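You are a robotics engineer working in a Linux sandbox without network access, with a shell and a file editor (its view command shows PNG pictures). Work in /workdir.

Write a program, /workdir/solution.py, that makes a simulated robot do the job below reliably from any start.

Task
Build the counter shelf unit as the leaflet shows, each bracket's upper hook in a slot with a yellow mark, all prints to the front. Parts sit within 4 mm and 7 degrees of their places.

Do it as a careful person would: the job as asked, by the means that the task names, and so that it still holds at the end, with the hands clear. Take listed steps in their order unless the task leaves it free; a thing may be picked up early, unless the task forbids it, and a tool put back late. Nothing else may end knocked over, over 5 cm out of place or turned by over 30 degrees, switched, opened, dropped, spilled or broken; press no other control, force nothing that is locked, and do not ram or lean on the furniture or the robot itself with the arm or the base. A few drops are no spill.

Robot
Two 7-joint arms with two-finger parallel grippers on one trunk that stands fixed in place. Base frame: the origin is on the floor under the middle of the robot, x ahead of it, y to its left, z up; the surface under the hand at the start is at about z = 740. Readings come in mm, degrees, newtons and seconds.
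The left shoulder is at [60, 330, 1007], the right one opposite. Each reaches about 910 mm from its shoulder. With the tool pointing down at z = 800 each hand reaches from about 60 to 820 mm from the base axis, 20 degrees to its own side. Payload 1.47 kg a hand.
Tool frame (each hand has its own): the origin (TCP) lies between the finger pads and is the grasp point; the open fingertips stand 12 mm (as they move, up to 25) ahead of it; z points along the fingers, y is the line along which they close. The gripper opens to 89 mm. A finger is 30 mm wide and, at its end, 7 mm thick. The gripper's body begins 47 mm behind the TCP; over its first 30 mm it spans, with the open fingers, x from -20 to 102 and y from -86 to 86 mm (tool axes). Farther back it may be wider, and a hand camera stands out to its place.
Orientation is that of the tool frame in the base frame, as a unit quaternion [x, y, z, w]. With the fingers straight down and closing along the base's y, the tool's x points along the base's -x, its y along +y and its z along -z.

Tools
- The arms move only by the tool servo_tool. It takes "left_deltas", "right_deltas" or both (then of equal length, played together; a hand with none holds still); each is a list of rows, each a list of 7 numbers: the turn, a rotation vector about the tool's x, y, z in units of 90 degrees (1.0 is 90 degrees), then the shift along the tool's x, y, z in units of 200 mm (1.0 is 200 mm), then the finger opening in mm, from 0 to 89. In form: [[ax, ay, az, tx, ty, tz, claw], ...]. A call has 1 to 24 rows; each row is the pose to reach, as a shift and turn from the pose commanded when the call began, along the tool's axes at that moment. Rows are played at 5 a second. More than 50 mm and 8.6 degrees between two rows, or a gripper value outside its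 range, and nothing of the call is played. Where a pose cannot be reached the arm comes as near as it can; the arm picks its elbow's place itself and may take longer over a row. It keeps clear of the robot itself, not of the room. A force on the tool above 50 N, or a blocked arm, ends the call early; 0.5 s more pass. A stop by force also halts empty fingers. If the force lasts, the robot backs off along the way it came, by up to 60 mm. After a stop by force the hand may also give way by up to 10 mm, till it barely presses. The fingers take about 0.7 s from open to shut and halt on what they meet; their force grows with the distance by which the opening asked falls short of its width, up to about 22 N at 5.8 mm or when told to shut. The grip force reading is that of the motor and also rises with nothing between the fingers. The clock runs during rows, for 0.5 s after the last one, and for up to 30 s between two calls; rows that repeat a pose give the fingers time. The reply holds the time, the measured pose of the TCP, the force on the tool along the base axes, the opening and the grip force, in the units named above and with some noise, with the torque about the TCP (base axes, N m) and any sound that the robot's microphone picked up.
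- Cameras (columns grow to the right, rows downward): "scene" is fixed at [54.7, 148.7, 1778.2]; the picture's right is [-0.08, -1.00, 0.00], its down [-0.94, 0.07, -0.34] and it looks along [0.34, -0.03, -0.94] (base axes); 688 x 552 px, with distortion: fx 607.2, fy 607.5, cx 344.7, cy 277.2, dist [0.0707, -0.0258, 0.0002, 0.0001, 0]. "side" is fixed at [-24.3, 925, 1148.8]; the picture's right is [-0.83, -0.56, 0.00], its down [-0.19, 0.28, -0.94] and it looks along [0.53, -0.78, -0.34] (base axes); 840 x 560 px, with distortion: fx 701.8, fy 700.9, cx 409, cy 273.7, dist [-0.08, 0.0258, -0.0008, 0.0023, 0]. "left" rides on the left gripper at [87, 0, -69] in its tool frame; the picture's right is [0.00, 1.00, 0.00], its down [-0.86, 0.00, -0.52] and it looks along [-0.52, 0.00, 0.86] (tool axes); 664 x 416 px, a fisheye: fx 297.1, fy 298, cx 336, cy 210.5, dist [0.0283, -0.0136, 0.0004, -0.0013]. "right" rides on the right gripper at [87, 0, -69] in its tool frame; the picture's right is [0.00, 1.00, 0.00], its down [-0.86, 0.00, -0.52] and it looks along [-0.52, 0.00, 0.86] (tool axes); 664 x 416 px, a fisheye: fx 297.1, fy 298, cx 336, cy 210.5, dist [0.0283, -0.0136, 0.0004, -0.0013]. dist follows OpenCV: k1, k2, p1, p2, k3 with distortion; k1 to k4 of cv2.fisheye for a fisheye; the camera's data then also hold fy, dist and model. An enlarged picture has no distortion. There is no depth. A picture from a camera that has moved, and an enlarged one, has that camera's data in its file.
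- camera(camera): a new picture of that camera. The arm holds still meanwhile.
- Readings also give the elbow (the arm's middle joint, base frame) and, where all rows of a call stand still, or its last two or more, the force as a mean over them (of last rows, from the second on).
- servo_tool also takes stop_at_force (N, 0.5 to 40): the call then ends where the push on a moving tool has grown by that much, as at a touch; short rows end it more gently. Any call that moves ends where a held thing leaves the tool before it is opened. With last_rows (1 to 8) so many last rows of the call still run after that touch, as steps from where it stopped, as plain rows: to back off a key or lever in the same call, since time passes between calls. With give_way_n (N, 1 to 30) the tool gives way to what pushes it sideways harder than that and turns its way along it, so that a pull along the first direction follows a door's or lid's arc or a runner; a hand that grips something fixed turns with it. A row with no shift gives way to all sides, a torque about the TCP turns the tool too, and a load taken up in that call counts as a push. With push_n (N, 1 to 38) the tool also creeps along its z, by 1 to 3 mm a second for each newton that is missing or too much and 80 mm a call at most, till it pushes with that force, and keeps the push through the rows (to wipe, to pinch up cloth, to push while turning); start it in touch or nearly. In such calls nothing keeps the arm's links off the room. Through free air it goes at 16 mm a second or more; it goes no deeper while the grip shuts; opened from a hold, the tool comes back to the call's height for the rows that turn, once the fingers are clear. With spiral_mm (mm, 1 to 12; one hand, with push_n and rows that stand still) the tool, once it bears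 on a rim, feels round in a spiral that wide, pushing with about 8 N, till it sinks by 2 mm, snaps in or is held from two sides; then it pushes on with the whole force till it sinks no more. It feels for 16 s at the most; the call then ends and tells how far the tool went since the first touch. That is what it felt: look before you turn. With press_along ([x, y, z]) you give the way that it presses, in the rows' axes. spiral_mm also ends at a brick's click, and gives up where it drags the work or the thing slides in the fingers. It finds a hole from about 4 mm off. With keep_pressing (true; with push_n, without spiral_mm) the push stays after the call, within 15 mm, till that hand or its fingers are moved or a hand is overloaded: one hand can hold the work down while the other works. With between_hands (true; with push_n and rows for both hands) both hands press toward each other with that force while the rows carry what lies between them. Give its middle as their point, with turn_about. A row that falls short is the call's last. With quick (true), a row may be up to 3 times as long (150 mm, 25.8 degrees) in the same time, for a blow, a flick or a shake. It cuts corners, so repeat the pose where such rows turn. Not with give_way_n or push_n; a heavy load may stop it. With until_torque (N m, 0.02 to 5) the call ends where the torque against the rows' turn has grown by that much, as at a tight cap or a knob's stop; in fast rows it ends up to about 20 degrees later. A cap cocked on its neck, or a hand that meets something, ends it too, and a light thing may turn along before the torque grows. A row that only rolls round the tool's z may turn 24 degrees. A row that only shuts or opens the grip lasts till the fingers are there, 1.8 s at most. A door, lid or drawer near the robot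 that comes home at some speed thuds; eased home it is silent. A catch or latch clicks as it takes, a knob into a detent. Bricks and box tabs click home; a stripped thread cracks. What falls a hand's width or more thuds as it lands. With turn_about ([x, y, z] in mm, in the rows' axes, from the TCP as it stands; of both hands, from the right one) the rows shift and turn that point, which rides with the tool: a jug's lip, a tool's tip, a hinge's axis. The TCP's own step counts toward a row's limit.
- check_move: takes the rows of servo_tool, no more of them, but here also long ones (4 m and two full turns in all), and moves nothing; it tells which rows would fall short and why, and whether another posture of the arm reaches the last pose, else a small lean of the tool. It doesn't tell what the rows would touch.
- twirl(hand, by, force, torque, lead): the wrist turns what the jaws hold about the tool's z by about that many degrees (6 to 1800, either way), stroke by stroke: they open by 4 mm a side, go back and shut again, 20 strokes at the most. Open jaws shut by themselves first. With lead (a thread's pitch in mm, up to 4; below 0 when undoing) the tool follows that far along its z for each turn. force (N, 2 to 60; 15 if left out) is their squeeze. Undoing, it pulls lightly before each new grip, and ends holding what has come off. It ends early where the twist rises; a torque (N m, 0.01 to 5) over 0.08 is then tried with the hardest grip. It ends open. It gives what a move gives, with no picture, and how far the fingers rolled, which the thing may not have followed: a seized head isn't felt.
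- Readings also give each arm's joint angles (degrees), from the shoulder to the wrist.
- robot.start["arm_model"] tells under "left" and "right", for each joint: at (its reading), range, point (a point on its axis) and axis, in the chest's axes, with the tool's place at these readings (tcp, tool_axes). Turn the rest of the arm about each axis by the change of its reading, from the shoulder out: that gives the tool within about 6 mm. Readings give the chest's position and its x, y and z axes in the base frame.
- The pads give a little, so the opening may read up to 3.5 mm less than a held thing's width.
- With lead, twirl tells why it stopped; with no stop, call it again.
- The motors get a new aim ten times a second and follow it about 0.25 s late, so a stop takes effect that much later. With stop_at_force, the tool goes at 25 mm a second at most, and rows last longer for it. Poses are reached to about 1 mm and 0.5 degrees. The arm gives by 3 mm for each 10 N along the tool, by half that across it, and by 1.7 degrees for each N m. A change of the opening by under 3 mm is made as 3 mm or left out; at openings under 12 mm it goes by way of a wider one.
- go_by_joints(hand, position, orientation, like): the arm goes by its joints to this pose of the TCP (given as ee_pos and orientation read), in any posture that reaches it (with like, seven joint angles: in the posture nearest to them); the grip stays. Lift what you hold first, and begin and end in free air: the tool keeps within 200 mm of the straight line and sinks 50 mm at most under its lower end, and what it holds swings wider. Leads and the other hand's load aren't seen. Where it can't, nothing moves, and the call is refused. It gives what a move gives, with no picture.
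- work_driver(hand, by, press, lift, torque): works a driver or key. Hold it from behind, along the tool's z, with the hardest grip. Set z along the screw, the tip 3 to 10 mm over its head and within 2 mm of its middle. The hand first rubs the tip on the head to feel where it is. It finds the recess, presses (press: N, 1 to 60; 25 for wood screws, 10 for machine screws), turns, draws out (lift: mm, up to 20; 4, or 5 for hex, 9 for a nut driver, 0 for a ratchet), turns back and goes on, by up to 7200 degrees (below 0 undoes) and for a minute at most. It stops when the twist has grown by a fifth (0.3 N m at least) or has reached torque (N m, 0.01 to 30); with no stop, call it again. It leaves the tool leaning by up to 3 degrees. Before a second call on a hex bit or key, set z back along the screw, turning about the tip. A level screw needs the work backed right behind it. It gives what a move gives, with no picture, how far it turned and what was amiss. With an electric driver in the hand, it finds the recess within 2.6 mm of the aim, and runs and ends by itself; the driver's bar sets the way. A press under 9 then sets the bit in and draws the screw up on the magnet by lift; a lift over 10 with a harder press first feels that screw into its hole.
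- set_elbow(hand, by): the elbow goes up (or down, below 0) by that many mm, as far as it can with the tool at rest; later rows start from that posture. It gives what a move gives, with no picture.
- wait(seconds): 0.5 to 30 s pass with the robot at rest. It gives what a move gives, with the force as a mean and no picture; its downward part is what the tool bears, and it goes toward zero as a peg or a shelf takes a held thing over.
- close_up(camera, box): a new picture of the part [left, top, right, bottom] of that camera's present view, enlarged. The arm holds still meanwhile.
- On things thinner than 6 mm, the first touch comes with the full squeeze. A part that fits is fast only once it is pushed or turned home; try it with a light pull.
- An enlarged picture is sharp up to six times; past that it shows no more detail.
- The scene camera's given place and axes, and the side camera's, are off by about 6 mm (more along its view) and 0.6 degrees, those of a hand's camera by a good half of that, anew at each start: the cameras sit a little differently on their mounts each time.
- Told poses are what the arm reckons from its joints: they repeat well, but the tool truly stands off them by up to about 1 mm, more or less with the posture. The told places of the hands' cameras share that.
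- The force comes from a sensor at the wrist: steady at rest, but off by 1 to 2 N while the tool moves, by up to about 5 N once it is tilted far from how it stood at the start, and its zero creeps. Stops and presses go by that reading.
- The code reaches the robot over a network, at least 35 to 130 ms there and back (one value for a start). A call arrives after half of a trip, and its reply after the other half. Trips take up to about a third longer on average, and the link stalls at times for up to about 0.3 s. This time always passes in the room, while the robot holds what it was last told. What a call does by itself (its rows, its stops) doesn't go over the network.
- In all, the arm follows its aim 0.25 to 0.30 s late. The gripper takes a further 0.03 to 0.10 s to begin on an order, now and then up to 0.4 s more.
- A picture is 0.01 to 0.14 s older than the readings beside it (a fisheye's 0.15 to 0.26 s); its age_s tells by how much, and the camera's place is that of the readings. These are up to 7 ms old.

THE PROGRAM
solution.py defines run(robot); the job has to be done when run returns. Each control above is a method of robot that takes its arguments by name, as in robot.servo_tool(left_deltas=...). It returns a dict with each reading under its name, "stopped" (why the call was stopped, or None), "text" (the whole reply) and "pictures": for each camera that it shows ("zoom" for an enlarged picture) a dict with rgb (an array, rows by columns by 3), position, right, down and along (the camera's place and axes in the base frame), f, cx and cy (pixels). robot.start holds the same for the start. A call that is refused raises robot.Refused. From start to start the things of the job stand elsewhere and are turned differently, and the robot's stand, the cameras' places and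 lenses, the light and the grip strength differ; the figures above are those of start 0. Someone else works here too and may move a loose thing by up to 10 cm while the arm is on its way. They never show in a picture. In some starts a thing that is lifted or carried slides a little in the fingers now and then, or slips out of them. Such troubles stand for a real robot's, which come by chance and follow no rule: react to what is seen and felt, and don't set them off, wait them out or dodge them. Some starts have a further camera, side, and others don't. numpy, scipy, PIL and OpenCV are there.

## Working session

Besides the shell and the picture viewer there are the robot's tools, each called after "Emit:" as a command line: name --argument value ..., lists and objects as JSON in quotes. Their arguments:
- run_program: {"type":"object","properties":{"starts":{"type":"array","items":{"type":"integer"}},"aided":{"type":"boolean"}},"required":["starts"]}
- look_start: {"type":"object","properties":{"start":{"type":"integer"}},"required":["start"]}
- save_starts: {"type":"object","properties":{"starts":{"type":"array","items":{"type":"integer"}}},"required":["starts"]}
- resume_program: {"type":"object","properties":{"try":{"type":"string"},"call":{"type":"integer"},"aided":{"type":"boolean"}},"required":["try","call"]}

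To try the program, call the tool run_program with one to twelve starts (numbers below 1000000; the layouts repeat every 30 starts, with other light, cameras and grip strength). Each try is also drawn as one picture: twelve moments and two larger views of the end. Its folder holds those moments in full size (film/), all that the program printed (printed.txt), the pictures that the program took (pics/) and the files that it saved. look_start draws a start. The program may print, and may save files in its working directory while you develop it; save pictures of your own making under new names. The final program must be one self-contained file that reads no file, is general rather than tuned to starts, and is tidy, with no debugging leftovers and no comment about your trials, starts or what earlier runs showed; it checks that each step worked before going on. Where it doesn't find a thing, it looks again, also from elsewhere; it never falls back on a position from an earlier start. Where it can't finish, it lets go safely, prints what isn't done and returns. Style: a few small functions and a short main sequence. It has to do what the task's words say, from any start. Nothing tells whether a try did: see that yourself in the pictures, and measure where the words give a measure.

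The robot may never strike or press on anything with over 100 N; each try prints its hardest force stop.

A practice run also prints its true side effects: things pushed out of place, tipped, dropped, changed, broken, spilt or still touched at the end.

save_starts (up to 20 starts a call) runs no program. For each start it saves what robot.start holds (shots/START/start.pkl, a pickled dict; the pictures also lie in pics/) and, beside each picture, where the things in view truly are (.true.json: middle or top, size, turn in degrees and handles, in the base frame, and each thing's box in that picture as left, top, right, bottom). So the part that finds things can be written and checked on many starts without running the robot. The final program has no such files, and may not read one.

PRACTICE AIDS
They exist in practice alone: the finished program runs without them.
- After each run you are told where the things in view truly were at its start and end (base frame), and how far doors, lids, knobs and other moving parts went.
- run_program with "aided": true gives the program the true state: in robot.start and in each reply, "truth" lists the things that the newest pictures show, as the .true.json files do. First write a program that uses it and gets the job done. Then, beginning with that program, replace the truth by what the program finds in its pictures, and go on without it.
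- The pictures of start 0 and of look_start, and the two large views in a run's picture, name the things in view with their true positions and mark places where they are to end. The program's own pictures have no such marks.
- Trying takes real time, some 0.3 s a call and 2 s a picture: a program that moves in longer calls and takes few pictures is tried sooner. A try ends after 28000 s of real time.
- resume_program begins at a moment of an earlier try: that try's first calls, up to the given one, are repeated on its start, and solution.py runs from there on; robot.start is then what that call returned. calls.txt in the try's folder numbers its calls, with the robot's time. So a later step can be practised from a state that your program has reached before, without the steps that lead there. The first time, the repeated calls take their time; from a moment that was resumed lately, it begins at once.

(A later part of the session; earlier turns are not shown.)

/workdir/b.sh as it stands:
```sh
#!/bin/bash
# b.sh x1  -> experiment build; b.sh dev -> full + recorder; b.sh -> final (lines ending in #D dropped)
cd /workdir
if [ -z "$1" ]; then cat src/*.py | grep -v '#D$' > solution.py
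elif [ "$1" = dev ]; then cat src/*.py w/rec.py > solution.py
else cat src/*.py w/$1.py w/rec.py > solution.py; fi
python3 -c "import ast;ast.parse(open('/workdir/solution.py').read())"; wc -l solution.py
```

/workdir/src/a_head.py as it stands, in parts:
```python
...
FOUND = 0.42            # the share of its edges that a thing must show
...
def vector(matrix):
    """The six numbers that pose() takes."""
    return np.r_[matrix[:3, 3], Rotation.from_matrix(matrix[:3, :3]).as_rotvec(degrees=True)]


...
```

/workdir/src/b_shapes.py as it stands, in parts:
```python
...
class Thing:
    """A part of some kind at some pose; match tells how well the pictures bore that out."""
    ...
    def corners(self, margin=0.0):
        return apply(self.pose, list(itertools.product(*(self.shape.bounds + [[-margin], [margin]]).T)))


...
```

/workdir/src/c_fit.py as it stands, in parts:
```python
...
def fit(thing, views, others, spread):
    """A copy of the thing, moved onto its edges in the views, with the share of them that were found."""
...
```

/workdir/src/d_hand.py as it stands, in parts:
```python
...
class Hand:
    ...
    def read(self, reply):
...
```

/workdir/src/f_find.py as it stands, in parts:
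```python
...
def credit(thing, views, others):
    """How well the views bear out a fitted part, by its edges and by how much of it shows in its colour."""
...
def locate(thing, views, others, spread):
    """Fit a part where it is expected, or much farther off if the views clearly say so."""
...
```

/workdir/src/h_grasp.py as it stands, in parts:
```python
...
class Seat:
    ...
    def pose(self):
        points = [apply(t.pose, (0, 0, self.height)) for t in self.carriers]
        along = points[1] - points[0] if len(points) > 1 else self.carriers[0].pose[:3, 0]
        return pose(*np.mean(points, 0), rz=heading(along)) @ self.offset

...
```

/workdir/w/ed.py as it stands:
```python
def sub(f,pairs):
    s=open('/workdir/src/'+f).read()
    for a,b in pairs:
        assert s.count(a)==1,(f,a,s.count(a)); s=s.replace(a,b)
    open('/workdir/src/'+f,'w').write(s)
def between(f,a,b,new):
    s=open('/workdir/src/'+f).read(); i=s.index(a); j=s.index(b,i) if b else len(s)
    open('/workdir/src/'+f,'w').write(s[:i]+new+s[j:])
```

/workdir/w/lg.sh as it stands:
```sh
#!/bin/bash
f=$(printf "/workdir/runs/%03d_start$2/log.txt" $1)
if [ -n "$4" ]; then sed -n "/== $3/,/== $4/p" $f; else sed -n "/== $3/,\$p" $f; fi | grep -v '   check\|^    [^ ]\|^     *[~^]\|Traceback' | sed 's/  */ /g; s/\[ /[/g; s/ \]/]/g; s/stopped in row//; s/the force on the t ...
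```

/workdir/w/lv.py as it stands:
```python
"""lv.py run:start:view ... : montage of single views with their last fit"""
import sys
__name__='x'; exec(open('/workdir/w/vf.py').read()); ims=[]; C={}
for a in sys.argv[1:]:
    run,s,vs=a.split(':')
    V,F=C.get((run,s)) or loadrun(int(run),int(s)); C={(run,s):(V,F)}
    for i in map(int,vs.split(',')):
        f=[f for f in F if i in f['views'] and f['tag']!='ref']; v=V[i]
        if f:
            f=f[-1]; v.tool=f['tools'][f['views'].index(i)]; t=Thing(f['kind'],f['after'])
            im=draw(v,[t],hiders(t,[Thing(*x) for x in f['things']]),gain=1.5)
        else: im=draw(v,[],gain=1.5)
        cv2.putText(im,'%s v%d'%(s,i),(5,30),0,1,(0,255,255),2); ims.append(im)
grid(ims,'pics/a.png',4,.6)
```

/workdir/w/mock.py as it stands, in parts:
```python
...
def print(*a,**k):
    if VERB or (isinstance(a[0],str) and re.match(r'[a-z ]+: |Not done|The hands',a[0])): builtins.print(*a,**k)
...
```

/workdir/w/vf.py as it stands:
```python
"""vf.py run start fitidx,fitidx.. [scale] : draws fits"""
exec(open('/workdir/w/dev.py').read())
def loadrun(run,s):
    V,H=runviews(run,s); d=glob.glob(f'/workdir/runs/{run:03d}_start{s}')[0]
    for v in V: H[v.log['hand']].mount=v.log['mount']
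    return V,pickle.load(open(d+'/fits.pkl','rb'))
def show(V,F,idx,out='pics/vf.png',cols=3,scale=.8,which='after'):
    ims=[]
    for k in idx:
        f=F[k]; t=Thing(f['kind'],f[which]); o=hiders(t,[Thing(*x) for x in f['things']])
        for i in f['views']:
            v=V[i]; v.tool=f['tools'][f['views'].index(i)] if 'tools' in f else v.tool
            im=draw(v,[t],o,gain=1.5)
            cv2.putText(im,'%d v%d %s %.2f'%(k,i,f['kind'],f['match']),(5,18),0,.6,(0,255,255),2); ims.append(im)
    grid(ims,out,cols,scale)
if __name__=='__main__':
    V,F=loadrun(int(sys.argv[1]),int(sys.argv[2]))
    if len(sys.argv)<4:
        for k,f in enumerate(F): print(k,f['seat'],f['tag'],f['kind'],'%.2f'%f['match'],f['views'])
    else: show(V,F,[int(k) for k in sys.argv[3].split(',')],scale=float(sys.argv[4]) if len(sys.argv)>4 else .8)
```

```bash
cd /workdir && w/lg.sh 42 261 "left upright" "right upright" | grep -v "stop:" | cut -c1-130 | awk '/felt/{n++; if(n%3!=1) next} {print}' | head -70; awk '/^==/{s=$2" "$3" "$4} /felt/{c[s]++} END{for(k in c) if(c[k]>4) print k,c[k]}' runs/042_start261/log.txt
```

```text
== left upright call 85 t 134.0 cpu 62
 plan left 30.6 [4.31 -0. 211.07 -0. -170. -0.] 46 0.0
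 inspect upright [(0.61, 0.3), (0.36, 0.0), (0.56, -0.3), (0.37, -0.22)]
 fit upright 0.64 [0.11 -0.27 0.81 0.13 0.01 0.09] v [18, 19]
 plan left 30.6 [4.31 -0. 211.07 -0. -170. -0.] 46 0.0
 fit upright 0.70 [0.13 -0.4 0.07 -0.05 -0.12 -1.26] v [20, 21]
 fit upright 0.68 [0.16 -0.08 -0.23 -0.03 0.01 -0.1] v [22]
 gripped 19.9 [-0.1 -0.2 0.1] [-0.31 0. 0.09 -0. -0.08 0.]
 fit base 0.68 [-0.6 -1.01 0.55 -0.02 -0.01 -0.04] v [23, 24]
 fit ref base 0.63 [0.38 1.33 -0.98 -0.01 0.01 0.] v [25]
 fit held upright 0.66 [-0.1 -0. -0.34 0. 0.17 -0.] v [25]
 at [0.34 0.02 37.18]
 fit ref base 0.61 [0.42 1.45 -0.96 -0.01 0.01 0.] v [26]
 fit held upright 0.67 [-0.25 -0. 0.13 0. 0.14 -0.] v [26]
 felt [0. 0. -4. 0.] at [-1.49 0.38 17.6] [0.9 -0.2 0.2]
 felt [0. 0. -4. 0.] at [-1.32 1.93 18.88] [0.2 0.1 -1.4]
 felt [0. 0. -4. 0.] at [1.39 0.13 17.57] [0.4 0.1 0.5]
 fit ref base 0.58 [0.82 1. -1.72 0. 0.01 0.01] v [27]
 fit held upright 0.56 [1.57 0. -0.99 -0. -0.12 -0.] v [27]
 felt [0. 0. 63. 0.] at [-0.47 1.94 62.19] [0.1 0.2 -1.7]
 fit ref base 0.59 [0.44 1.45 -0.82 -0.01 0.01 0.] v [28]
 fit held upright 0.56 [-0.56 -0. -1.93 0. 0.23 -0.] v [28]
 at [-0.52 0.62 49.87]
 fit ref base 0.61 [0.32 1.62 -0.75 -0.01 0.01 0.] v [29]
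 fit held upright 0.54 [0.03 -0. 0.41 0. -0. -0.] v [29]
 felt [0. 0. -4. 0.] at [-2.82 0.64 14.77] [0.1 -0.1 0.2]
 felt [0. 0. -4. 0.] at [-2.05 1.91 16.66] [0. 0.2 -1.6]
 felt [0. 0. -4. 0.] at [-2.93 -0.19 22.07] [-0.1 -0.4 -0.3]
 fit ref base 0.59 [0.34 1.78 -0.52 -0.02 0. -0.] v [30]
 fit held upright 0.54 [1.6 0. 0.27 0. -0.38 -0.] v [30]
 felt [0. 0. 63. 0.] at [-0.96 2.58 63.12] [0. -0.2 -1.5]
 fit ref base 0.61 [0.37 1.42 -0.83 -0.01 0.01 -0.] v [31]
 fit held upright 0.56 [-0.3 -0. -0.5 0. 0.11 -0.] v [31]
 at [0.52 1.16 38.42]
 fit ref base 0.61 [0.52 1.41 -0.96 -0.01 0.01 0.] v [32]
 fit held upright 0.54 [-0.88 -0. -0.26 0. 0.18 -0.] v [32]
 felt [0. 0. -4. 0.] at [-0.59 1.38 15.32] [-0.4 0.3 0.4]
 felt [0. 0. -4. 0.] at [-0.85 0.98 17.32] [-0.3 1.4 -0.3]
 fit ref base 0.58 [0.29 1.73 -0.53 -0.02 0.01 -0.] v [33]
 fit held upright 0.55 [-2.06 -0. 1.53 0. 0.55 -0.] v [33]
 felt [0. 0. 38. 0.] at [0.24 1.76 19.63] [-0.2 2.3 -1.8]
 felt [0. 0. 38. 0.] at [0.47 1.73 19.72] [-0.3 2.8 -1.2]
 fit ref base 0.59 [0.44 1.42 -0.81 -0.01 0.01 -0.] v [34]
 fit held upright 0.54 [-1.03 -0. 0.69 0. 0.4 -0.] v [34]
 at [-0.27 -0.24 38.15]
 fit ref base 0.60 [0.5 1.38 -1.1 -0. 0.01 0.] v [35]
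 fit held upright 0.56 [0.34 -0. -0.8 0. -0.02 -0.] v [35]
 felt [0. 0. -4. 0.] at [0.38 -0.3 17.24] [0.1 0.2 0.2]
 felt [0. 0. -4. 0.] at [1.43 1.78 17.23] [0. 0.5 0.9]
 felt [0. 0. -4. 0.] at [-0. 0.02 18.96] [0.6 -0.3 -1.2]
 fit ref base 0.57 [0.41 1.62 -0.79 -0.02 0.01 -0.] v [36]
 fit held upright 0.57 [0.33 -0. -0.61 0. 0.09 -0.] v [36]
 felt [0. 0. 63. 0.] at [1.18 1.8 63.54] [-0.1 0.2 -1.3]
left upright: the left upright does not go in
 fit base 0.68 [0.01 0.27 0.38 0. 0. -0.09] v [37, 38]
 fit ref base 0.55 [0.39 1.02 -0.73 -0.01 0.01 0.] v [39]
 fit held upright 0.63 [-0.43 -0.01 -16.3 0.01 0.46 0.01] v [39]
 at [-0.16 -0.01 37.92]
 fit ref base 0.59 [1.22 1.18 -0.65 -0.01 0.01 0.] v [40]
 fit held upright 0.67 [-0.56 -0. -0.26 0. -0.11 0.] v [40]
 felt [0. 0. -4. 0.] at [-0.86 -0.13 13.62] [-1. 0.4 -0.4]
 felt [0. 0. -4. 0.] at [0.24 -1.48 11.82] [-1.8 0.3 -4.1]
 fit ref base 0.59 [1.23 1.39 -0.29 -0.02 0.01 0.] v [41]
 fit held upright 0.71 [-0.51 -0. -0.95 0. 0.09 0.] v [41]
 felt [0. 0. 38. 0.] at [0.4 1.53 17.42] [0.3 0.7 1.6]
 felt [0. 0. 38. 0.] at [0.85 0.99 14.03] [0.3 1.4 -1.9]
 felt [0. 0. 38. 0.] at [0.71 1.2 14.33] [-1.2 3.3 -0.4]
 felt [0. 0. 63. 0.] at [0.72 1.55 14.22] [-1.3 3.6 -1.8]
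 felt [0. 0. 63. 0.] at [-0.1 2.05 14.12] [0.4 2.6 -2.3]
 felt [0. 0. 63. 0.] at [1.77 1.43 62.74] [-0.3 0. -1.5]
lower right bracket 14
left upright call 71
```

```bash
cd /workdir && cat src/c_fit.py
```

```text
# ---------------------------------------------------------------- pictures and edge fitting

class View:
    """A picture of a hand camera.  Blocks are the poses and boxes of whatever the hands put in its way."""

    def __init__(self, picture, hand, tool, blocks):
        self.picture, self.hand, self.tool, self.blocks = picture, hand, tool, blocks

    def rgb(self):
        return cv2.GaussianBlur(self.picture["rgb"].astype(np.float32), (0, 0), 0.7)

    def camera(self, mount=None):
        """The camera's pose, corrected for how it really sits on the hand."""
        return self.tool @ CAMERA @ pose(*(self.hand.mount if mount is None else mount))

    def project(self, points, mount=None):
        return pixels(self.picture, apply(inv(self.camera(mount)), points))

    def sees(self, points, things):
        """Which points lie in the picture, hidden neither by the things nor by the hand."""
        camera = self.camera()
        local = apply(inv(camera), points)
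        size = np.array(self.picture["rgb"].shape[1::-1])
        spots = pixels(self.picture, local)
        seen = (unit(local)[:, 2] > 0.48) & ((spots > 4) & (spots < size - 5)).all(1)
        for place, boxes in [(t.pose, t.shape.boxes) for t in things] + self.blocks:
            back = inv(place)
            seen[seen] = ~crosses(apply(back, camera[:3, 3]), apply(back, points[seen]), boxes)
        return seen

    def sample(self, image, spots):
        spots = spots.astype(np.float32)
        return cv2.remap(image, spots[..., 0], spots[..., 1], cv2.INTER_LINEAR, None, cv2.BORDER_REPLICATE)


def pixels(lens, local):
    """Where points in the camera's own axes lie in its picture."""
    flat = local[..., :2] / np.maximum(local[..., 2:], 1e-3)
    if lens.get("model") == "fisheye":
        radius = norm(flat, axis=-1, keepdims=True) + 1e-9
        angle = np.arctan(radius)
        flat = flat / radius * angle * np.polyval([*lens["dist"][::-1], 1], angle ** 2)
    return flat * [lens["f"], lens.get("fy", lens["f"])] + [lens["cx"], lens["cy"]]


def crosses(eye, points, boxes):
    """Whether the line from the eye to each point passes through one of the boxes."""
    enter, leave = 0, 1
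    for rays, low, high in zip((points - eye + 1e-9).T, (boxes[:, 0] + 0.15 - eye).T, (boxes[:, 1] - 0.15 - eye).T):
        low, high = low[:, None] / rays, high[:, None] / rays
        enter, leave = np.maximum(enter, np.minimum(low, high)), np.minimum(leave, np.maximum(low, high))
    return (enter < leave).any(0)


class Probe:
    """The edges that a picture shows across the visible edges of a thing's model."""

    def __init__(self, view, thing, others, spread):
        ends = apply(thing.pose, thing.shape.edges)
        seen = view.sees(ends.mean(1), [thing, *others])
        span = np.diff(view.project(ends), axis=1)[:, 0]
        keep = np.flatnonzero(seen & (norm(span, axis=1) > 0.8))
        keep = keep[np.linspace(0, len(keep) - 1, min(len(keep), 500)).astype(int)]
        self.view, self.count, self.points = view, len(keep), thing.shape.edges[keep].mean(1)
        self.normals = unit(span[keep]) @ [[0, 1], [-1, 0]]
        self.spots = view.project(apply(thing.pose, self.points))
        self.slopes = np.stack([self.moved(thing.pose @ pose(*step)) for step in np.eye(6) * 0.1], 1) * 10
        if self.count:
            self.scale = np.median(norm(self.slopes[:, :3], axis=1))
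            self.reach = int(np.clip(2.8 * norm(self.slopes * spread, axis=1).max(), 8, 150))
            self.find_edges(span[keep])

    def moved(self, place):
        """How far each model point moves across its edge, in pixels."""
        return ((self.view.project(apply(place, self.points)) - self.spots) * self.normals).sum(1)

    def find_edges(self, span):
        steps = np.arange(-self.reach - 2, self.reach + 3)[:, None]
        lines = self.spots[:, None] + steps * self.normals[:, None]
        along = unit(span) * np.clip(norm(span, axis=1), 6, 16)[:, None]
        rgb = np.stack([self.view.sample(self.view.rgb, lines + k * along[:, None]) for k in np.linspace(-0.5, 0.5, 5)])
        change = rgb[:, :, 2:] - rgb[:, :, :-2]
        change = (norm(change.mean(0), axis=-1) - 0.5 * norm(change.std(0), axis=-1)).clip(0)
        before, here, after = change[:, :-2], change[:, 1:-1], change[:, 2:]
        contrast = here / (rgb.mean((0, 3))[:, 2:-2] + 30)
        peak = (here > before) & (here >= after) & (contrast > 0.012)
        self.strength = np.where(peak, contrast / (contrast + 0.08), 0).astype(np.float32)
        self.offset = steps[2:-2, 0] + np.where(peak, (after - before) / (2 * (2 * here - before - after) + 1e-9), 0)

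    def score(self, steps, slack):
        """For each of many small steps of the thing, how well its edges then lie on the picture's."""
        width = max(0.8, slack * self.scale)
        near = self.strength.copy()
        for k in range(1, min(int(2.5 * width) + 1, self.reach)):
            faded = self.strength * np.exp(-0.5 * (k / width) ** 2)
            near[:, k:] = np.maximum(near[:, k:], faded[:, :-k])
            near[:, :-k] = np.maximum(near[:, :-k], faded[:, k:])
        near -= 0.7 * cv2.blur(near, (int(10 * width) | 1, 1))
        columns = np.float32(self.slopes) @ np.float32(steps.T) + np.float32(self.reach)
        rows = np.repeat(np.arange(self.count, dtype=np.float32)[:, None], len(steps), 1)
        return np.float32(self.share) @ cv2.remap(near, columns, rows, cv2.INTER_NEAREST, None, cv2.BORDER_REPLICATE)

    def nearest(self, expected, slack):
        """The offset of the edge that best answers each model point, and its weight."""
        width = max(0.9, slack * self.scale)
        merit = self.strength * np.exp(-0.5 * ((self.offset - expected[:, None]) / width) ** 2)
        best = np.arange(self.count), merit.argmax(1)
        return self.offset[best], merit[best]


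def weigh(probes, spread):
    """Share out the say among the model points: more to those that few others can stand in for."""
    slopes = np.vstack([p.slopes / p.scale for p in probes]) * spread
    leverage = (slopes @ inv(slopes.T @ slopes + 2 * np.eye(6)) * slopes).sum(1)
    shares = np.minimum(leverage, 0.2) + 2 / len(leverage)
    for p, share in zip(probes, np.split(shares / shares.sum(), np.cumsum([p.count for p in probes]))):
        p.share = share


def search(probes, prior, spread):
    """The step of the thing, within about the spread of the prior step, that suits the pictures best."""
    slopes = np.vstack([p.slopes * spread / p.scale * np.sqrt(p.share)[:, None] for p in probes])
    _, sway, axes = np.linalg.svd(slopes, full_matrices=False)
    expected = axes @ (prior / spread)
    steps, slack = RANDOM.normal(size=(2000, 6)) + expected, max(0.25 * sway[0], 0.8)
    steps[:100] = 0
    while True:
        merit = sum(p.score(steps @ axes * spread, slack) for p in probes) - 0.004 * ((steps - expected) ** 2).sum(1)
        best = steps[np.argsort(-merit)[:50]]
        if slack < 0.2:
            return best[0] @ axes * spread
        dice = RANDOM.random((1000, 6))
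        noise = np.where(dice < 0.08, 1.3, (dice < 0.4) * np.minimum(slack / (sway + 1e-6), 0.5))
        steps = np.vstack([best, np.repeat(best, 20, 0) + RANDOM.normal(size=(1000, 6)) * noise])
        slack *= 0.75


def settle(probes, prior, spread):
    """Least squares on the nearest edges; prior is the step that leads back to the expected state."""
    step = np.zeros(len(spread))
    for slack in (0.6, 0.5, 0.4, 0.3, 0.3, 0.3):
        matrix, right = np.diag(spread ** -2.0), prior / spread ** 2
        for p in probes:
            offset, weight = p.nearest(p.slopes @ step, slack)
            weight = 0.15 * weight / (0.5 + 0.4 * p.scale) ** 2
            matrix, right = matrix + (p.slopes.T * weight) @ p.slopes, right + p.slopes.T @ (weight * offset)
        step = np.linalg.solve(matrix, right)
    return step


def fit(thing, views, others, spread):
    """A copy of the thing, moved onto its edges in the views, with the share of them that were found."""
    spread = np.maximum(np.array(spread, float), 1e-3)
    found = Thing(thing.kind, thing.pose)
    for method, reach in ((search, spread), (search, spread), (settle, spread.clip(0, 0.5)), (settle, spread.clip(0, 0.5))):
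        probes = [p for p in (Probe(view, found, others, reach) for view in views) if p.count >= 6]
        if not probes:
            return found
        weigh(probes, spread)
        step = method(probes, vector(inv(found.pose) @ thing.pose), spread)
        found.pose = found.pose @ pose(*step)
    found.match = float(sum(p.nearest(p.slopes @ step, 0.4)[1] @ p.share for p in probes))
    return found


def calibrate(hand, base, views, others):
    """Fit the seat of a hand's camera together with the pose of the base, which lies level on the table."""
    level = pose(*base.pose[:2, 3], TABLE, rz=heading(base.pose[:2, 0]))
    points, state = apply(inv(base.pose), base.corners()), np.zeros(12)
    spread = np.array([10, 10, 1, 0.1, 0.1, 3, 3.5, 3.5, 4, 0.35, 0.35, 0.35])

    def misfit(state):
        corners = apply(level @ pose(*state[:6]), points)
        errors = [(view.project(corners, state[6:]) - spot) / view.picture["f"] / 0.004 for view, spot in zip(views, spots)]
        return np.r_[np.ravel([e / np.sqrt(1 + norm(e) / 2) for e in errors]), state / spread]

    base.pose = level
    for shift, turn, tries in ((12, 1.0, 3), (5, 0.7, 2), (2, 0.4, 1)):
        fits = [[fit(base, [view], others, (shift, shift, 0.4 * shift, 0.4, 0.4, turn)) for _ in range(tries)] for view in views]
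        spots = [view.project(max(found, key=lambda t: t.match).corners()) for view, found in zip(views, fits)]
        state = least_squares(misfit, state).x
        base.pose, hand.mount = level @ pose(*state[:6]), state[6:]
```

```bash
cd /workdir && w/lg.sh 42 261 "left upright" "right upright" | grep -v "stop:" | cut -c1-130 | awk '/does not go in/{p=1} p' | head -60; python3 w/lv.py 42:261:27,33,39,41
```

```text
left upright: the left upright does not go in
 fit base 0.68 [0.01 0.27 0.38 0. 0. -0.09] v [37, 38]
 fit ref base 0.55 [0.39 1.02 -0.73 -0.01 0.01 0.] v [39]
 fit held upright 0.63 [-0.43 -0.01 -16.3 0.01 0.46 0.01] v [39]
 at [-0.16 -0.01 37.92]
 fit ref base 0.59 [1.22 1.18 -0.65 -0.01 0.01 0.] v [40]
 fit held upright 0.67 [-0.56 -0. -0.26 0. -0.11 0.] v [40]
 felt [0. 0. -4. 0.] at [-0.12 -0.23 8.02] [-0.3 0. -2.2]
 felt [0. 0. -4. 0.] at [0.43 -0.59 10.92] [-0.6 0.1 -2.]
 felt [0. 0. -4. 0.] at [-0.86 -0.13 13.62] [-1. 0.4 -0.4]
 felt [0. 0. -4. 0.] at [-0.36 -0.24 11.02] [0. 0.2 -1.3]
 felt [0. 0. -4. 0.] at [0.08 -0.95 11.82] [0. -0.6 -1.7]
 felt [0. 0. -4. 0.] at [0.24 -1.48 11.82] [-1.8 0.3 -4.1]
 felt [0. 0. -4. 0.] at [0.02 -1.49 13.92] [-0.4 0.2 0.1]
 felt [0. 0. -4. 0.] at [-0.06 -1.05 14.42] [-1.3 0.2 0.1]
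 fit ref base 0.59 [1.23 1.39 -0.29 -0.02 0.01 0.] v [41]
 fit held upright 0.71 [-0.51 -0. -0.95 0. 0.09 0.] v [41]
 felt [0. 0. 38. 0.] at [0.4 1.53 17.42] [0.3 0.7 1.6]
 felt [0. 0. 38. 0.] at [0.94 0.96 14.22] [-0.7 0. -2.7]
 felt [0. 0. 38. 0.] at [0.66 1.35 14.02] [0.1 0.9 -2.7]
 felt [0. 0. 38. 0.] at [0.85 0.99 14.03] [0.3 1.4 -1.9]
 felt [0. 0. 38. 0.] at [1.05 1.16 14.12] [-0.2 0.7 -2.6]
 felt [0. 0. 38. 0.] at [0.81 1.19 14.33] [-0.2 2.3 -1.4]
 felt [0. 0. 38. 0.] at [0.71 1.2 14.33] [-1.2 3.3 -0.4]
 felt [0. 0. 38. 0.] at [0.59 1.15 14.22] [0. 1.8 -2.3]
 felt [0. 0. 63. 0.] at [1.02 1.39 14.13] [-2.5 4.7 -0.6]
 felt [0. 0. 63. 0.] at [0.72 1.55 14.22] [-1.3 3.6 -1.8]
 felt [0. 0. 63. 0.] at [1.02 1.55 14.33] [-1.1 4.7 -1.7]
 felt [0. 0. 63. 0.] at [0.63 1.56 14.35] [-1.8 4.5 -1.8]
 felt [0. 0. 63. 0.] at [-0.1 2.05 14.12] [0.4 2.6 -2.3]
 felt [0. 0. 63. 0.] at [-0.11 2.01 14.23] [-0.4 1.8 -2.1]
 felt [0. 0. 63. 0.] at [0.32 0.99 14.12] [-0.6 0.2 -2.4]
 felt [0. 0. 63. 0.] at [1.77 1.43 62.74] [-0.3 0. -1.5]
 fit ref base 0.56 [1.01 1.55 -0.72 -0. 0. -0.] v [42]
 fit held upright 0.64 [-1.22 -0. -1.19 0. 0.17 0.] v [42]
 at [-0.19 0. 37.73]
 fit ref base 0.61 [1.28 1.42 -0.7 -0.01 0. -0.01] v [43]
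 fit held upright 0.68 [-0.29 -0. 0.09 0. 0.02 0.] v [43]
 felt [0. 0. -4. 0.] at [-0.6 0.46 -0.07] [-0.2 -0.3 0.8]
 fit ref base 0.58 [1.08 1.65 -0.55 -0.01 0. -0.01] v [44]
 fit held upright 0.72 [0.73 -0. -0.36 0. -0.27 0.] v [44]
 fit seated upright 0.69 [0.05 0.64 0.06 0.11 0. -0.04] v [45, 46]
== right upright call 464 t 630.9 cpu 75
```

View /workdir/pics/a.png

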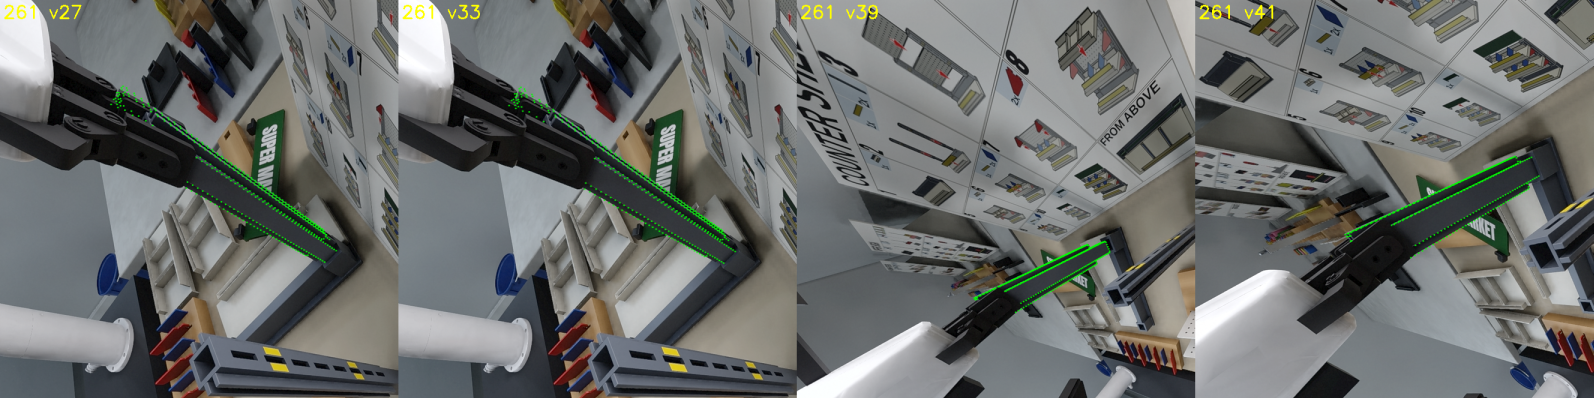

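```bash
cd /workdir && sed -n 100,215p src/f_find.py
```

```text
    thirds = [np.roll(third, k * (length // 3), 1) for k in (-1, 0, 1)]
    side, end = cv2.blur(image, (length | 1, 3)), cv2.blur(image, (3, width | 1))
    borders = [np.roll(side, s * (width // 2 + 3), 0) for s in SIDES] + [np.roll(end, s * (length // 2 + 3), 1) for s in SIDES]
    worst = np.max([np.minimum(*pair) for pair in itertools.combinations(borders, 2)] if width > 6 else borders, 0)
    return (np.mean(thirds, 0) + np.min(thirds, 0) - np.mean(borders, 0) - worst) / 2


def hiders(thing, things):
    """What may hide a thing: all the others, but for another guess at the same thing."""
    return [t for t in things if t.kind != thing.kind or norm(t.middle() - thing.middle()) > 12]


def at_rest(thing):
    """Whether a thing stands or lies on the table in one of its usual ways."""
    return any(norm(thing.pose[2, :3] - stance[2, :3]) < 0.13 and abs(thing.pose[2, 3] - TABLE - stance[2, 3]) < 6
               for *_, stance in STANCES.get(thing.kind, ()))


def scope(thing, shift):
    """How far off a thing may be that lies anyhow, in its own axes."""
    size = np.diff(thing.shape.bounds, axis=0)[0]
    return np.r_[shift, shift, shift, np.minimum(np.degrees(2 * shift / np.sqrt(size @ size - size ** 2)), 3 * shift)]


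def leeway(thing, shift, turn):
    """How far off a loose thing may be, in its own axes."""
    if not at_rest(thing):
        return scope(thing, shift)
    upward = np.abs(thing.pose[2, :3]) > 0.8
    rise, lean = {"header": (5, 3), "panel": (0.7, (2.5, 0.3, 1)), "fence": (0.7, (1.5, 0.3, 1)),
                  "divider": (0.7, (1.5, 0.4, 1)), "bracket": (0.7, (1.5, 0.7, 1))}.get(thing.kind, (0.7, 0.3))
    return np.r_[np.where(upward, rise, shift), np.where(upward, turn, lean)]


def nearest_views(views, thing, count):
    points = apply(thing.pose, skin([thing.shape.bounds], 40))
    return sorted(views, key=lambda v: -v.sees(points, []).mean() ** 2 / norm(v.camera()[:3, 3] - thing.middle()))[:count]


def overlap(a, b):
    """Whether the middle of either thing lies within the other."""
    return any(gaps(apply(inv(t.pose), [u.middle()]), t.shape.bounds[None])[0] < 8 for t, u in ((a, b), (b, a)))


def rivals(a, b):
    """Whether two things cannot both be there."""
    return overlap(a, b) and (a.kind == b.kind or at_rest(a) and at_rest(b) and (a.kind in RACKS) == (b.kind in RACKS))


def best_apart(found, count, known):
    """Of things with their merits, the best few that are good enough and lie clear of each other and of those known."""
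    chosen = []
    for merit, thing in sorted(found, key=lambda f: -f[0]):
        if merit > 0.5 and not any(rivals(thing, other) for other in known + chosen):
            chosen.append(thing)
            thing.merit = merit  #D
    return chosen[:count]


def find_resting(views, kind, count, known):
    """Things of a kind that rest in the usual way, with their merits; the search goes on until so many are sure."""
    atlas, found = Atlas(views, kind), []
    guesses = [(rank, score, place, stance) for *section, stance in STANCES[kind]
               for rank, (score, place) in enumerate(atlas.guesses(*section, count + 14))]
    for rank, score, place, stance in sorted(guesses, key=lambda g: g[0]):
        if rank > count + 1 and len(best_apart([f for f in found if f[0] > 0.6], count, known)) == count:
            break
        for turn in range(0, 360, {"upright": 45, "base": 180, "shelf": 180, "bracket": 180, "header": 180}.get(kind, 360)):
            guess = Thing(kind, place @ pose(rz=turn) @ stance)
            if not any(rivals(guess, other) for other in known):
                spread = leeway(guess, 7, 12) if kind == "upright" else leeway(guess, 4, 2)
                thing = fit(guess, nearest_views(views, guess, 5), hiders(guess, known), spread)
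                found.append((thing.match + 0.5 * score, thing))
    return found


@functools.cache
def stencil(kind):
    """Points on a part's middle plane, from its middle: the first half on the part, the second half just round it."""
    low, high = SHAPES[kind].bounds
    flat = np.arange(3) != (high - low).argmin()
    points = RANDOM.uniform(low - 10, high + 10, (4000, 3))
    gap = gaps(points[:, flat], SHAPES[kind].boxes[..., flat])
    return (np.vstack([points[(gap < -0.5) & (gap > -18)][:90], points[(gap > 3) & (gap < 10)][:90]]) - (low + high) / 2) * flat


def climb(score, middles, turns):
    """Improve many poses by small random steps, and drop the worst of them as it goes.  Gives them best first."""
    merit, count = score(middles, turns), len(middles)
    for stage in range(150):
        size = RANDOM.choice([0.15, 0.4, 1.0], (len(merit), 1)) * 0.99 ** stage
        moved = middles + RANDOM.normal(size=middles.shape) * 14 * size
        turned = Rotation.from_rotvec(RANDOM.normal(size=middles.shape) * 0.45 * size).as_matrix() @ turns
        tried = score(moved, turned)
        better = tried > merit
        middles[better], turns[better], merit[better] = moved[better], turned[better], tried[better]
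        keep = np.argsort(-merit)[:int(count * 0.985 ** stage)]
        middles, turns, merit = middles[keep], turns[keep], merit[keep]
    return zip(merit, middles, turns)


def stray_guesses(atlas, earlier, kind, relief, count):
    """Poses, resting anyhow on the known things, in which a part's colour is new since the earlier atlas; with scores."""
    step, points = np.array([atlas.CELL, atlas.CELL, 6.0]), stencil(kind)
    corner = np.r_[np.subtract(atlas.MIDDLE, atlas.HALF * atlas.CELL), TABLE]
    volume = np.dstack([np.float16(atlas.plane(h) - earlier.plane(h).clip(0)).T for h in np.arange(48) * step[2]])

    def score(middles, turns):
        spots = points @ turns.transpose(0, 2, 1) + middles[:, None]
        cells = np.int16((spots - corner) / step + 0.5).clip(0, np.subtract(volume.shape, 1))
        on, beside = np.split(np.float32(volume[cells[..., 0], cells[..., 1], cells[..., 2]]), 2, 1)
        body = spots[:, :len(points) // 2]
        hover = relief.headroom(body[:, ::2])[1].min(1) - np.ptp(SHAPES[kind].bounds, axis=0).min() / 2
        unlikely = 0.006 * hover.clip(0) + 0.02 * (TABLE - body[..., 2].min(1)).clip(0) + (middles[:, 0] < 210)
        return on.mean(1) - 0.5 * on.std(1) - 0.6 * beside.mean(1) - unlikely
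```

```bash
cd /workdir && sed -n 215,345p src/f_find.py
```

```text
    spots = RANDOM.uniform((210, -420, TABLE), (900, 620, TABLE + 280), (400000, 3))
    odds = np.float64(volume[tuple(np.int16((spots - corner) / step).T)]).clip(0.02) ** 3
    odds *= np.exp(-np.abs(relief.headroom(spots)[1]) / 40)
    best = []
    for merit, middle, turn in climb(score, RANDOM.choice(spots, 3000, p=odds / odds.sum()), Rotation.random(3000, RANDOM).as_matrix()):
        guess = Thing(kind, frame(middle, turn.T) @ pose(*-SHAPES[kind].bounds.mean(0)))
        if len(best) < count and all(distance(guess, other) > 18 for _, other in best):
            best.append((merit, guess))
    return best


def distance(a, b):
    """How far apart the bounds of two things lie, whichever way round they are."""
    return norm(a.corners()[:, None] - b.corners(), axis=-1).min(1).max()


def flips(kind):
    """The turns that bring a part nearly onto itself; those of the first half keep its top up."""
    middle = pose(*SHAPES[kind].bounds.mean(0))
    axis = pose(-87.5, 0, -6, ry=10.8) if kind == "bracket" else middle
    return [axis @ pose(rx=over) @ inv(axis) @ middle @ pose(rz=turn) @ inv(middle)
            for over in (0, 180) for turn in range(0, 360, 90 if kind == "upright" else 180)]


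def face(thing):
    """Points on a part's middle plane."""
    return apply(thing.pose, np.split(stencil(thing.kind), 2)[0] + thing.shape.bounds.mean(0))


def sunk(thing, others):
    """A penalty for a pose that reaches into the table, or into a rack otherwise than by its slot."""
    points = apply(thing.pose, thing.shape.edges[:, 0])
    racks = [t for t in others if t.kind in RACKS and not at_rest(thing)]
    buried = sum(np.mean(gaps(apply(inv(t.pose), points.clip((0, -np.inf, TABLE + 8))), t.shape.boxes) < -3) for t in racks)
    return 0.03 * max(0, TABLE - 2 - np.percentile(points[:, 2], 15)) + 0.4 * buried


def credit(thing, views, others):
    """How well the views bear out a fitted part, by its edges and by how much of it shows in its colour."""
    points = face(thing)
    seen = np.array([view.sees(points, others) for view in views])
    colours = np.log(np.vstack([view.sample(view.rgb, view.project(points[None])) for view in views]) + 6)
    tinted = np.where(seen, np.tanh(colours @ TINTS[thing.kind] - 0.5).clip(0), 0.2 * seen.any(0))
    return thing.match + 0.35 * tinted.mean() - sunk(thing, others)


def locate(thing, views, others, spread):
    """Fit a part where it is expected, or much farther off if the views clearly say so."""
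    best = fit(thing, views, others, spread)
    for wider in (5, 10, 10):
        far = fit(thing, views, others, np.multiply(spread, wider))
        best = far if credit(far, views, others) > credit(best, views, others) + 0.06 else best
        if best.match > FOUND + 0.05:
            break
    return best


def puzzle_out(part, views, others, rounds):
    """The pose of a part that lies anyhow, by fits from a guess that is lowered, turned over and jolted at random."""
    middle, places = pose(*part.shape.bounds.mean(0)), [pose(z=-drop) @ part.pose for drop in (0, 12, 24)]
    part = Thing(part.kind, part.pose)
    for jolt in np.minimum(range(rounds), 1):
        fits = [fit(Thing(part.kind, place), views, others, scope(part, 7)) for place in places]
        part = max([part, *fits], key=lambda t: credit(t, views, others))
        places = [part.pose @ flip @ middle @ pose(*jolt * RANDOM.normal(size=6) * scope(part, 7)) @ inv(middle)
                  for flip in flips(part.kind)]
    return part


def find_strays(views, kind, cue, count, known, outset):
    """Things of a kind that lie anyhow and show a cue, with their merits.  The outset is the views and things from before the work."""
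    def alike(other):
        return other in (kind, "leaflet") or cue == kind and unit(np.array(TINTS[other])) @ unit(np.array(TINTS[kind])) > 0.7

    atlases = [Atlas(pictures, cue, [t for t in things if alike(t.kind)]) for pictures, things in ((views, known), outset)]
    bearers, found = [t for t in known if t.kind != "leaflet"], []
    relief = Relief(bearers, apply(pose(550, 100), rim(450, 800, 0))[:, 0], TABLE, None)
    for score, guess in stray_guesses(*atlases, kind, relief, count + 7):
        if score > 0.2:
            thing = puzzle_out(guess, nearest_views(views, guess, 5), known, 2)
            found.append((thing.match + 0.6 * score - 0.13 - sunk(thing, known), thing))
            print("   stray", kind, cue, "%.2f %.2f" % (score, thing.match), guess.middle().round(), thing.middle().round())  #D
    return found


def find_leaflet(views, base, known):
    seeds = [pose(base.middle()[0] + x, base.middle()[1] + y, TABLE, rz=-90) for x in (130, 180, 230) for y in (-70, 0, 70)]
    views = sorted(views, key=lambda v: norm(v.camera()[:3, 3] - seeds[4][:3, 3]))[:3]
    return max((fit(Thing("leaflet", seed), views, known, (25, 20, 1, 0.3, 0.3, 3)) for seed in seeds), key=lambda t: t.match)


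# The face that carries a print or marks: its points along the part, across it, and half the part's thickness
FACES = {"fence": (np.arange(-92, 92, 0.7), np.arange(18, 28.5, 0.7), 1.5),
         "header": (np.arange(-110, 110, 0.7), np.arange(25, 65, 0.7), 2.0),
         "upright": (np.arange(50, 225, 0.7), np.arange(-8, 8.1, 0.7), 10.0)}


def face_colours(thing, view, others):
    """The log colours of a thing's front in a picture, and which of them show."""
    along, across, half = FACES[thing.kind]
    x, z = np.meshgrid(along, across)[::-1 if thing.kind == "upright" else 1]
    points = apply(thing.pose, np.dstack([x, np.full_like(x, -half), z]))
    seen = view.sees(points.reshape(-1, 3), [thing, *others]).reshape(x.shape)
    facing = unit(thing.middle() - view.camera()[:3, 3]) @ thing.pose[:3, 1]
    colours = cv2.GaussianBlur(view.sample(view.rgb, view.project(points)), (0, 0), 1.3)
    return np.log(colours + 0.05 * np.median(view.rgb) + 2), seen & (facing > 0.2)


def printed(thing, views, others):
    """Above zero if the pictures show a print or marks where the thing should have them, below if they show none."""
    strengths = []
    for view in views if thing.kind in FACES else ():
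        colours, seen = face_colours(thing, view, others)
        if seen.mean() > 0.4:
            strengths.append(np.percentile(norm(colours - cv2.blur(colours, (35, 1)), axis=-1)[seen], 90))
    return 1.5 * np.clip(np.mean(strengths) - 0.26, -0.2, 0.2) if strengths else 0.0


def yellowness(post, views, others):
    """How yellow the front of an upright shows round each slot."""
    marks = [post.marks]
    for colours, seen in (face_colours(post, view, others) for view in views):
        yellow = colours @ [0.5, 0.5, -1]
        yellow = (yellow - np.median(yellow)) * seen
        marks.append([np.percentile(yellow[:, np.abs(FACES["upright"][0] - z) < 9], 85) for z in SLOTS])
    return np.max(marks, 0)
```

```bash
cd /workdir && cat > /tmp/t5.py <<'E'
__name__='x'; exec(open('/workdir/w/vf.py').read())
def slackof(f,v,V):
    # pinched axis: tool y in load axes, from the mate's pose (last block)
    tool=v.blocks[-1][0]; pinched=np.abs((inv(tool)@f['before'])[1,:3])>0.7
    return np.r_[np.where(pinched,0.03,1.6),np.where(pinched,0.9,0.021)]
for a in sys.argv[1:]:
    run,s,kind=a.split(':'); V,F=loadrun(int(run),int(s))
    for f in F:
        if f['tag']!='held' or f['kind']!=kind: continue
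        v=V[f['views'][0]]; v.tool=f['tools'][0]; o=[Thing(*x) for x in f['things']]; sp=slackof(f,v,V); out=[]
        for dz in (16,8,0,-8,-16,-24):
            t=fit(Thing(kind,pose(z=dz)@f['before']),[v],o,2*sp); out.append('%5.1f:%.2f'%(vector(inv(f['before'])@t.pose)[2],credit(t,[v],o)))
        print(s,f['views'],'%5.1f'%vector(inv(f['before'])@f['after'])[2],'|',*out)
E
OMP_NUM_THREADS=1 python3 /tmp/t5.py 42:257:upright 42:261:upright 42:252:upright 42:253:upright
```

```text
257 [25]   0.2 |  16.6:0.52   0.9:0.68   0.2:0.71  -7.6:0.59 -14.6:0.63 -21.8:0.63
257 [26]   0.4 |  16.5:0.51   0.5:0.72   0.4:0.72   0.3:0.72 -14.3:0.59 -27.4:0.61
257 [27]   0.2 |  16.4:0.56   0.4:0.75   0.2:0.76   0.1:0.75 -19.3:0.64 -21.8:0.66
257 [37]   7.0 |  14.1:0.61   7.1:0.65   0.9:0.60  -7.9:0.63 -14.8:0.68 -21.4:0.57
257 [38]  -0.5 |  15.7:0.55   5.8:0.55   5.5:0.53  -6.4:0.52 -22.0:0.71 -22.2:0.70
257 [39]  -0.8 |  15.1:0.53   6.7:0.52  -0.9:0.52  -7.9:0.52 -22.5:0.70 -22.7:0.70
257 [40]  -0.6 |  20.8:0.59   6.4:0.61  -0.7:0.65  -6.9:0.61 -22.5:0.71 -22.5:0.71
257 [41]   1.1 |  14.5:0.55   6.4:0.52   3.9:0.54  -7.2:0.53 -23.2:0.69 -23.3:0.69
257 [42]  -0.8 |  15.4:0.53   6.2:0.52  -1.2:0.52  -7.4:0.53 -23.0:0.71 -23.2:0.71
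257 [43]  -1.0 |  20.6:0.61   6.2:0.61  -1.1:0.66  -7.2:0.61 -23.0:0.71 -23.1:0.71
257 [44]   1.8 |  15.0:0.58   7.0:0.54   2.1:0.56  -7.2:0.53 -22.9:0.70 -23.0:0.70
257 [45]  -0.8 |  13.9:0.58   5.1:0.59  -2.2:0.65  -8.3:0.61 -17.2:0.60 -24.3:0.70
257 [46]   1.5 |  19.1:0.59   4.9:0.55   4.7:0.54  -2.9:0.57 -24.5:0.70 -24.7:0.71
257 [49]  -3.6 |  18.2:0.63   3.9:0.58  -3.5:0.65  -3.9:0.64 -19.7:0.63 -25.6:0.71
257 [50] -16.9 |  20.3:0.51   5.3:0.60  -0.7:0.56  -8.9:0.56 -16.9:0.70 -17.0:0.68
257 [51]   0.4 |  22.0:0.65   2.8:0.60   0.4:0.68  -5.6:0.60 -14.7:0.56 -21.5:0.59
257 [52]  -0.2 |  16.2:0.59   6.9:0.59  -0.2:0.68  -0.3:0.67 -20.0:0.57 -22.0:0.63
257 [53]  -0.2 |  16.0:0.52  -0.1:0.71  -0.2:0.72  -0.4:0.71 -15.0:0.59 -22.3:0.61
261 [25]  -0.3 |  16.6:0.49   7.2:0.53  -0.4:0.66  -8.2:0.55 -16.6:0.53 -22.8:0.50
261 [26]   0.1 |  19.2:0.46   0.6:0.63   0.1:0.67  -7.0:0.53 -14.8:0.52 -23.4:0.51
261 [27]  -1.0 |  16.8:0.46   9.0:0.49  -1.1:0.56  -6.9:0.54 -17.5:0.66 -17.7:0.65
261 [28]  -1.9 |  18.0:0.46   6.6:0.48  -2.0:0.56  -2.3:0.56 -16.8:0.66 -18.0:0.67
261 [29]   0.4 |  15.7:0.44   8.8:0.47   0.4:0.54 -14.8:0.62 -16.2:0.64 -16.4:0.63
261 [30]   0.3 |  12.8:0.47   6.4:0.49   0.4:0.55 -15.0:0.63 -15.7:0.65 -15.9:0.64
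261 [31]  -0.5 |  17.4:0.44   7.9:0.47  -0.5:0.56  -8.4:0.55 -16.1:0.68 -16.2:0.68
261 [32]  -0.3 |  18.4:0.44   6.1:0.49   1.1:0.55  -7.9:0.52 -15.6:0.64 -16.8:0.64
261 [33]   1.5 |  17.7:0.46   8.7:0.49   2.0:0.56 -15.4:0.61 -16.2:0.64 -17.7:0.62
261 [34]   0.7 |  18.4:0.47   6.9:0.50  -2.0:0.57  -3.6:0.56 -17.7:0.66 -18.0:0.68
261 [35]  -0.8 |  16.0:0.45   8.7:0.48  -1.5:0.55  -7.6:0.54 -18.6:0.67 -18.8:0.66
261 [36]  -0.6 |  17.6:0.47   8.1:0.51  -0.9:0.58  -1.4:0.56 -19.2:0.64 -19.4:0.66
261 [39] -16.3 |  15.8:0.46   8.7:0.50  -1.1:0.58  -7.5:0.55 -17.0:0.67 -20.1:0.59
261 [40]  -0.3 |  15.5:0.57   3.0:0.60  -0.6:0.68  -6.4:0.57 -16.3:0.57 -24.2:0.65
261 [41]  -1.0 |  17.5:0.54   9.6:0.59  -2.0:0.72  -5.4:0.60 -16.8:0.57 -24.0:0.63
261 [42]  -1.2 |  16.8:0.53   8.9:0.55  -2.1:0.64  -6.3:0.60 -17.0:0.56 -25.1:0.61
261 [43]   0.1 |  16.5:0.56   7.3:0.57  -1.2:0.70  -3.6:0.58 -16.2:0.55 -24.0:0.58
261 [44]  -0.4 |  14.3:0.57   5.1:0.64  -0.4:0.73  -4.6:0.64 -16.7:0.61 -23.8:0.57
261 [54]   0.7 |  19.1:0.52   8.2:0.54   1.0:0.65  -5.5:0.61 -20.6:0.58 -21.2:0.59
261 [55]   1.0 |  22.6:0.52   1.5:0.63   1.1:0.64  -5.4:0.55 -20.4:0.58 -20.9:0.58
261 [56]   0.9 |  17.6:0.58   1.6:0.65   1.0:0.69  -5.4:0.58 -20.5:0.63 -21.1:0.63
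252 [25]   0.6 |  16.3:0.54   1.3:0.63   0.7:0.65   0.0:0.62 -21.2:0.51 -21.8:0.52
252 [26]  -0.3 |  20.9:0.60   5.6:0.55  -0.5:0.66  -1.0:0.65 -16.5:0.52 -22.7:0.56
252 [27]  -0.9 |  20.6:0.65   5.7:0.56  -1.1:0.69  -1.5:0.68 -16.8:0.56 -23.1:0.61
252 [37]  -0.0 |  16.6:0.54  10.0:0.56  -0.0:0.63  -5.5:0.58 -14.1:0.53 -22.7:0.51
252 [38]  -0.4 |  16.6:0.55   9.5:0.58  -0.6:0.62  -7.8:0.61 -15.2:0.56 -22.8:0.53
252 [39]  -0.1 |  16.8:0.57   8.8:0.60  -0.5:0.60  -7.1:0.55 -17.0:0.58 -23.1:0.60
253 [25]   0.4 |  22.1:0.67   0.7:0.73   0.4:0.75  -0.3:0.74 -15.5:0.65 -21.9:0.65
253 [26]   0.3 |  16.3:0.58   0.7:0.72   0.3:0.74  -5.9:0.66 -21.4:0.68 -21.7:0.68
253 [27]  -0.2 |  21.6:0.75   0.3:0.75  -0.2:0.79  -0.6:0.78 -21.9:0.70 -22.2:0.72
253 [37]   0.0 |  16.0:0.46   0.1:0.68   0.1:0.68  -0.0:0.68 -12.2:0.50 -24.3:0.47
253 [38]   0.6 |  15.2:0.47   0.7:0.68   0.6:0.68  -5.2:0.54 -20.3:0.53 -26.8:0.53
253 [39]   0.1 |  14.8:0.48   7.6:0.55   0.1:0.66  -5.5:0.57 -15.1:0.55 -24.9:0.56
```

```bash
cd /workdir && cat > /tmp/e2.py <<'E'
exec(open('/workdir/w/ed.py').read())
between('f_find.py','def locate(','def puzzle_out','''def locate(thing, views, others, spread):
    """Fit a held part where it is expected, or slid up, down or anyhow if the views clearly say so."""
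    def merit(found):
        return credit(found, views, others) + 0.05 * (found is best)

    best = fit(thing, views, others, spread)
    slid = [fit(Thing(thing.kind, pose(z=up) @ thing.pose), views, others, 2 * spread) for up in (20, -8, -16, -24)]
    best = max(best, *slid, key=merit)
    for wider in (5, 10, 10):
        best = max(best, fit(thing, views, others, wider * spread), key=merit)
        if best.match > FOUND + 0.05:
            break
    return best


''')
E
python3 /tmp/e2.py; grep -n "locate(" src/*.py; cat > /tmp/t6.py <<'E'
__name__='x'; exec(open('/workdir/w/vf.py').read())
import time
def slackof(f,v,V):
    tool=v.blocks[-1][0]; pinched=np.abs((inv(tool)@f['before'])[1,:3])>0.7
    return np.r_[np.where(pinched,0.03,1.6),np.where(pinched,0.9,0.021)]
for a in sys.argv[1:]:
    run,s=a.split(':'); V,F=loadrun(int(run),int(s)); n=0; t0=time.time()
    for f in F:
        if f['tag']!='held': continue
        v=V[f['views'][0]]; v.tool=f['tools'][0]; o=[Thing(*x) for x in f['things']]; sp=slackof(f,v,V); n+=1
        t=locate(Thing(f['kind'],f['before']),[v],o,sp); old=Thing(f['kind'],f['after'])
        if norm(t.corners()-old.corners(),axis=1).max()>3: print(s,f['views'],f['kind'],'old %.2f'%f['match'],vector(inv(f['before'])@f['after'])[[0,2,4]].round(1),'new %.2f'%t.match,vector(inv(f['before'])@t.pose)[[0,2,4]].round(1))
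    print(s,n,'watches %.1f s each'%((time.time()-t0)/n),flush=True)
E
./b.sh dev; nproc; (OMP_NUM_THREADS=1 timeout 560 python3 /tmp/t6.py 42:251 42:252 42:253 42:254 42:255 42:256 > /tmp/o1 &  OMP_NUM_THREADS=1 timeout 560 python3 /tmp/t6.py 42:258 42:259 42:260 40:241 40:242 40:243 > /tmp/o2; wait); cat /tmp/o1 /tmp/o2
```

```text
src/f_find.py:262:def locate(thing, views, others, spread):
src/i_work.py:121:    found, spread = locate(hand.held()[0], views, [], slack(hand, 0.6)), slack(hand, 0.6)
src/i_work.py:162:    found = locate(part, [view], things, slack(hand, 0.03))
2129 solution.py
2
251 58 watches 0.3 s each
252 54 watches 0.3 s each
253 [195] fence old 0.48 [ 0.1 -0.9  0.1] new 0.75 [ -0.1 -21.   -0.2]
253 54 watches 0.3 s each
254 [135] fence old 0.51 [ 0.1 -0.6 -0.2] new 0.89 [  0.  -21.5  -0.1]
254 [203] fence old 0.53 [-0.   0.1 -0.2] new 0.81 [ -0.1 -20.8  -0.2]
254 59 watches 0.3 s each
255 56 watches 0.4 s each
256 54 watches 0.4 s each
258 60 watches 0.3 s each
259 54 watches 0.3 s each
260 54 watches 0.4 s each
241 [27] upright old 0.59 [-0.   0.8 -0. ] new 0.64 [ -0.1 -24.2  -0. ]
241 54 watches 0.3 s each
242 67 watches 0.4 s each
243 60 watches 0.3 s each
```

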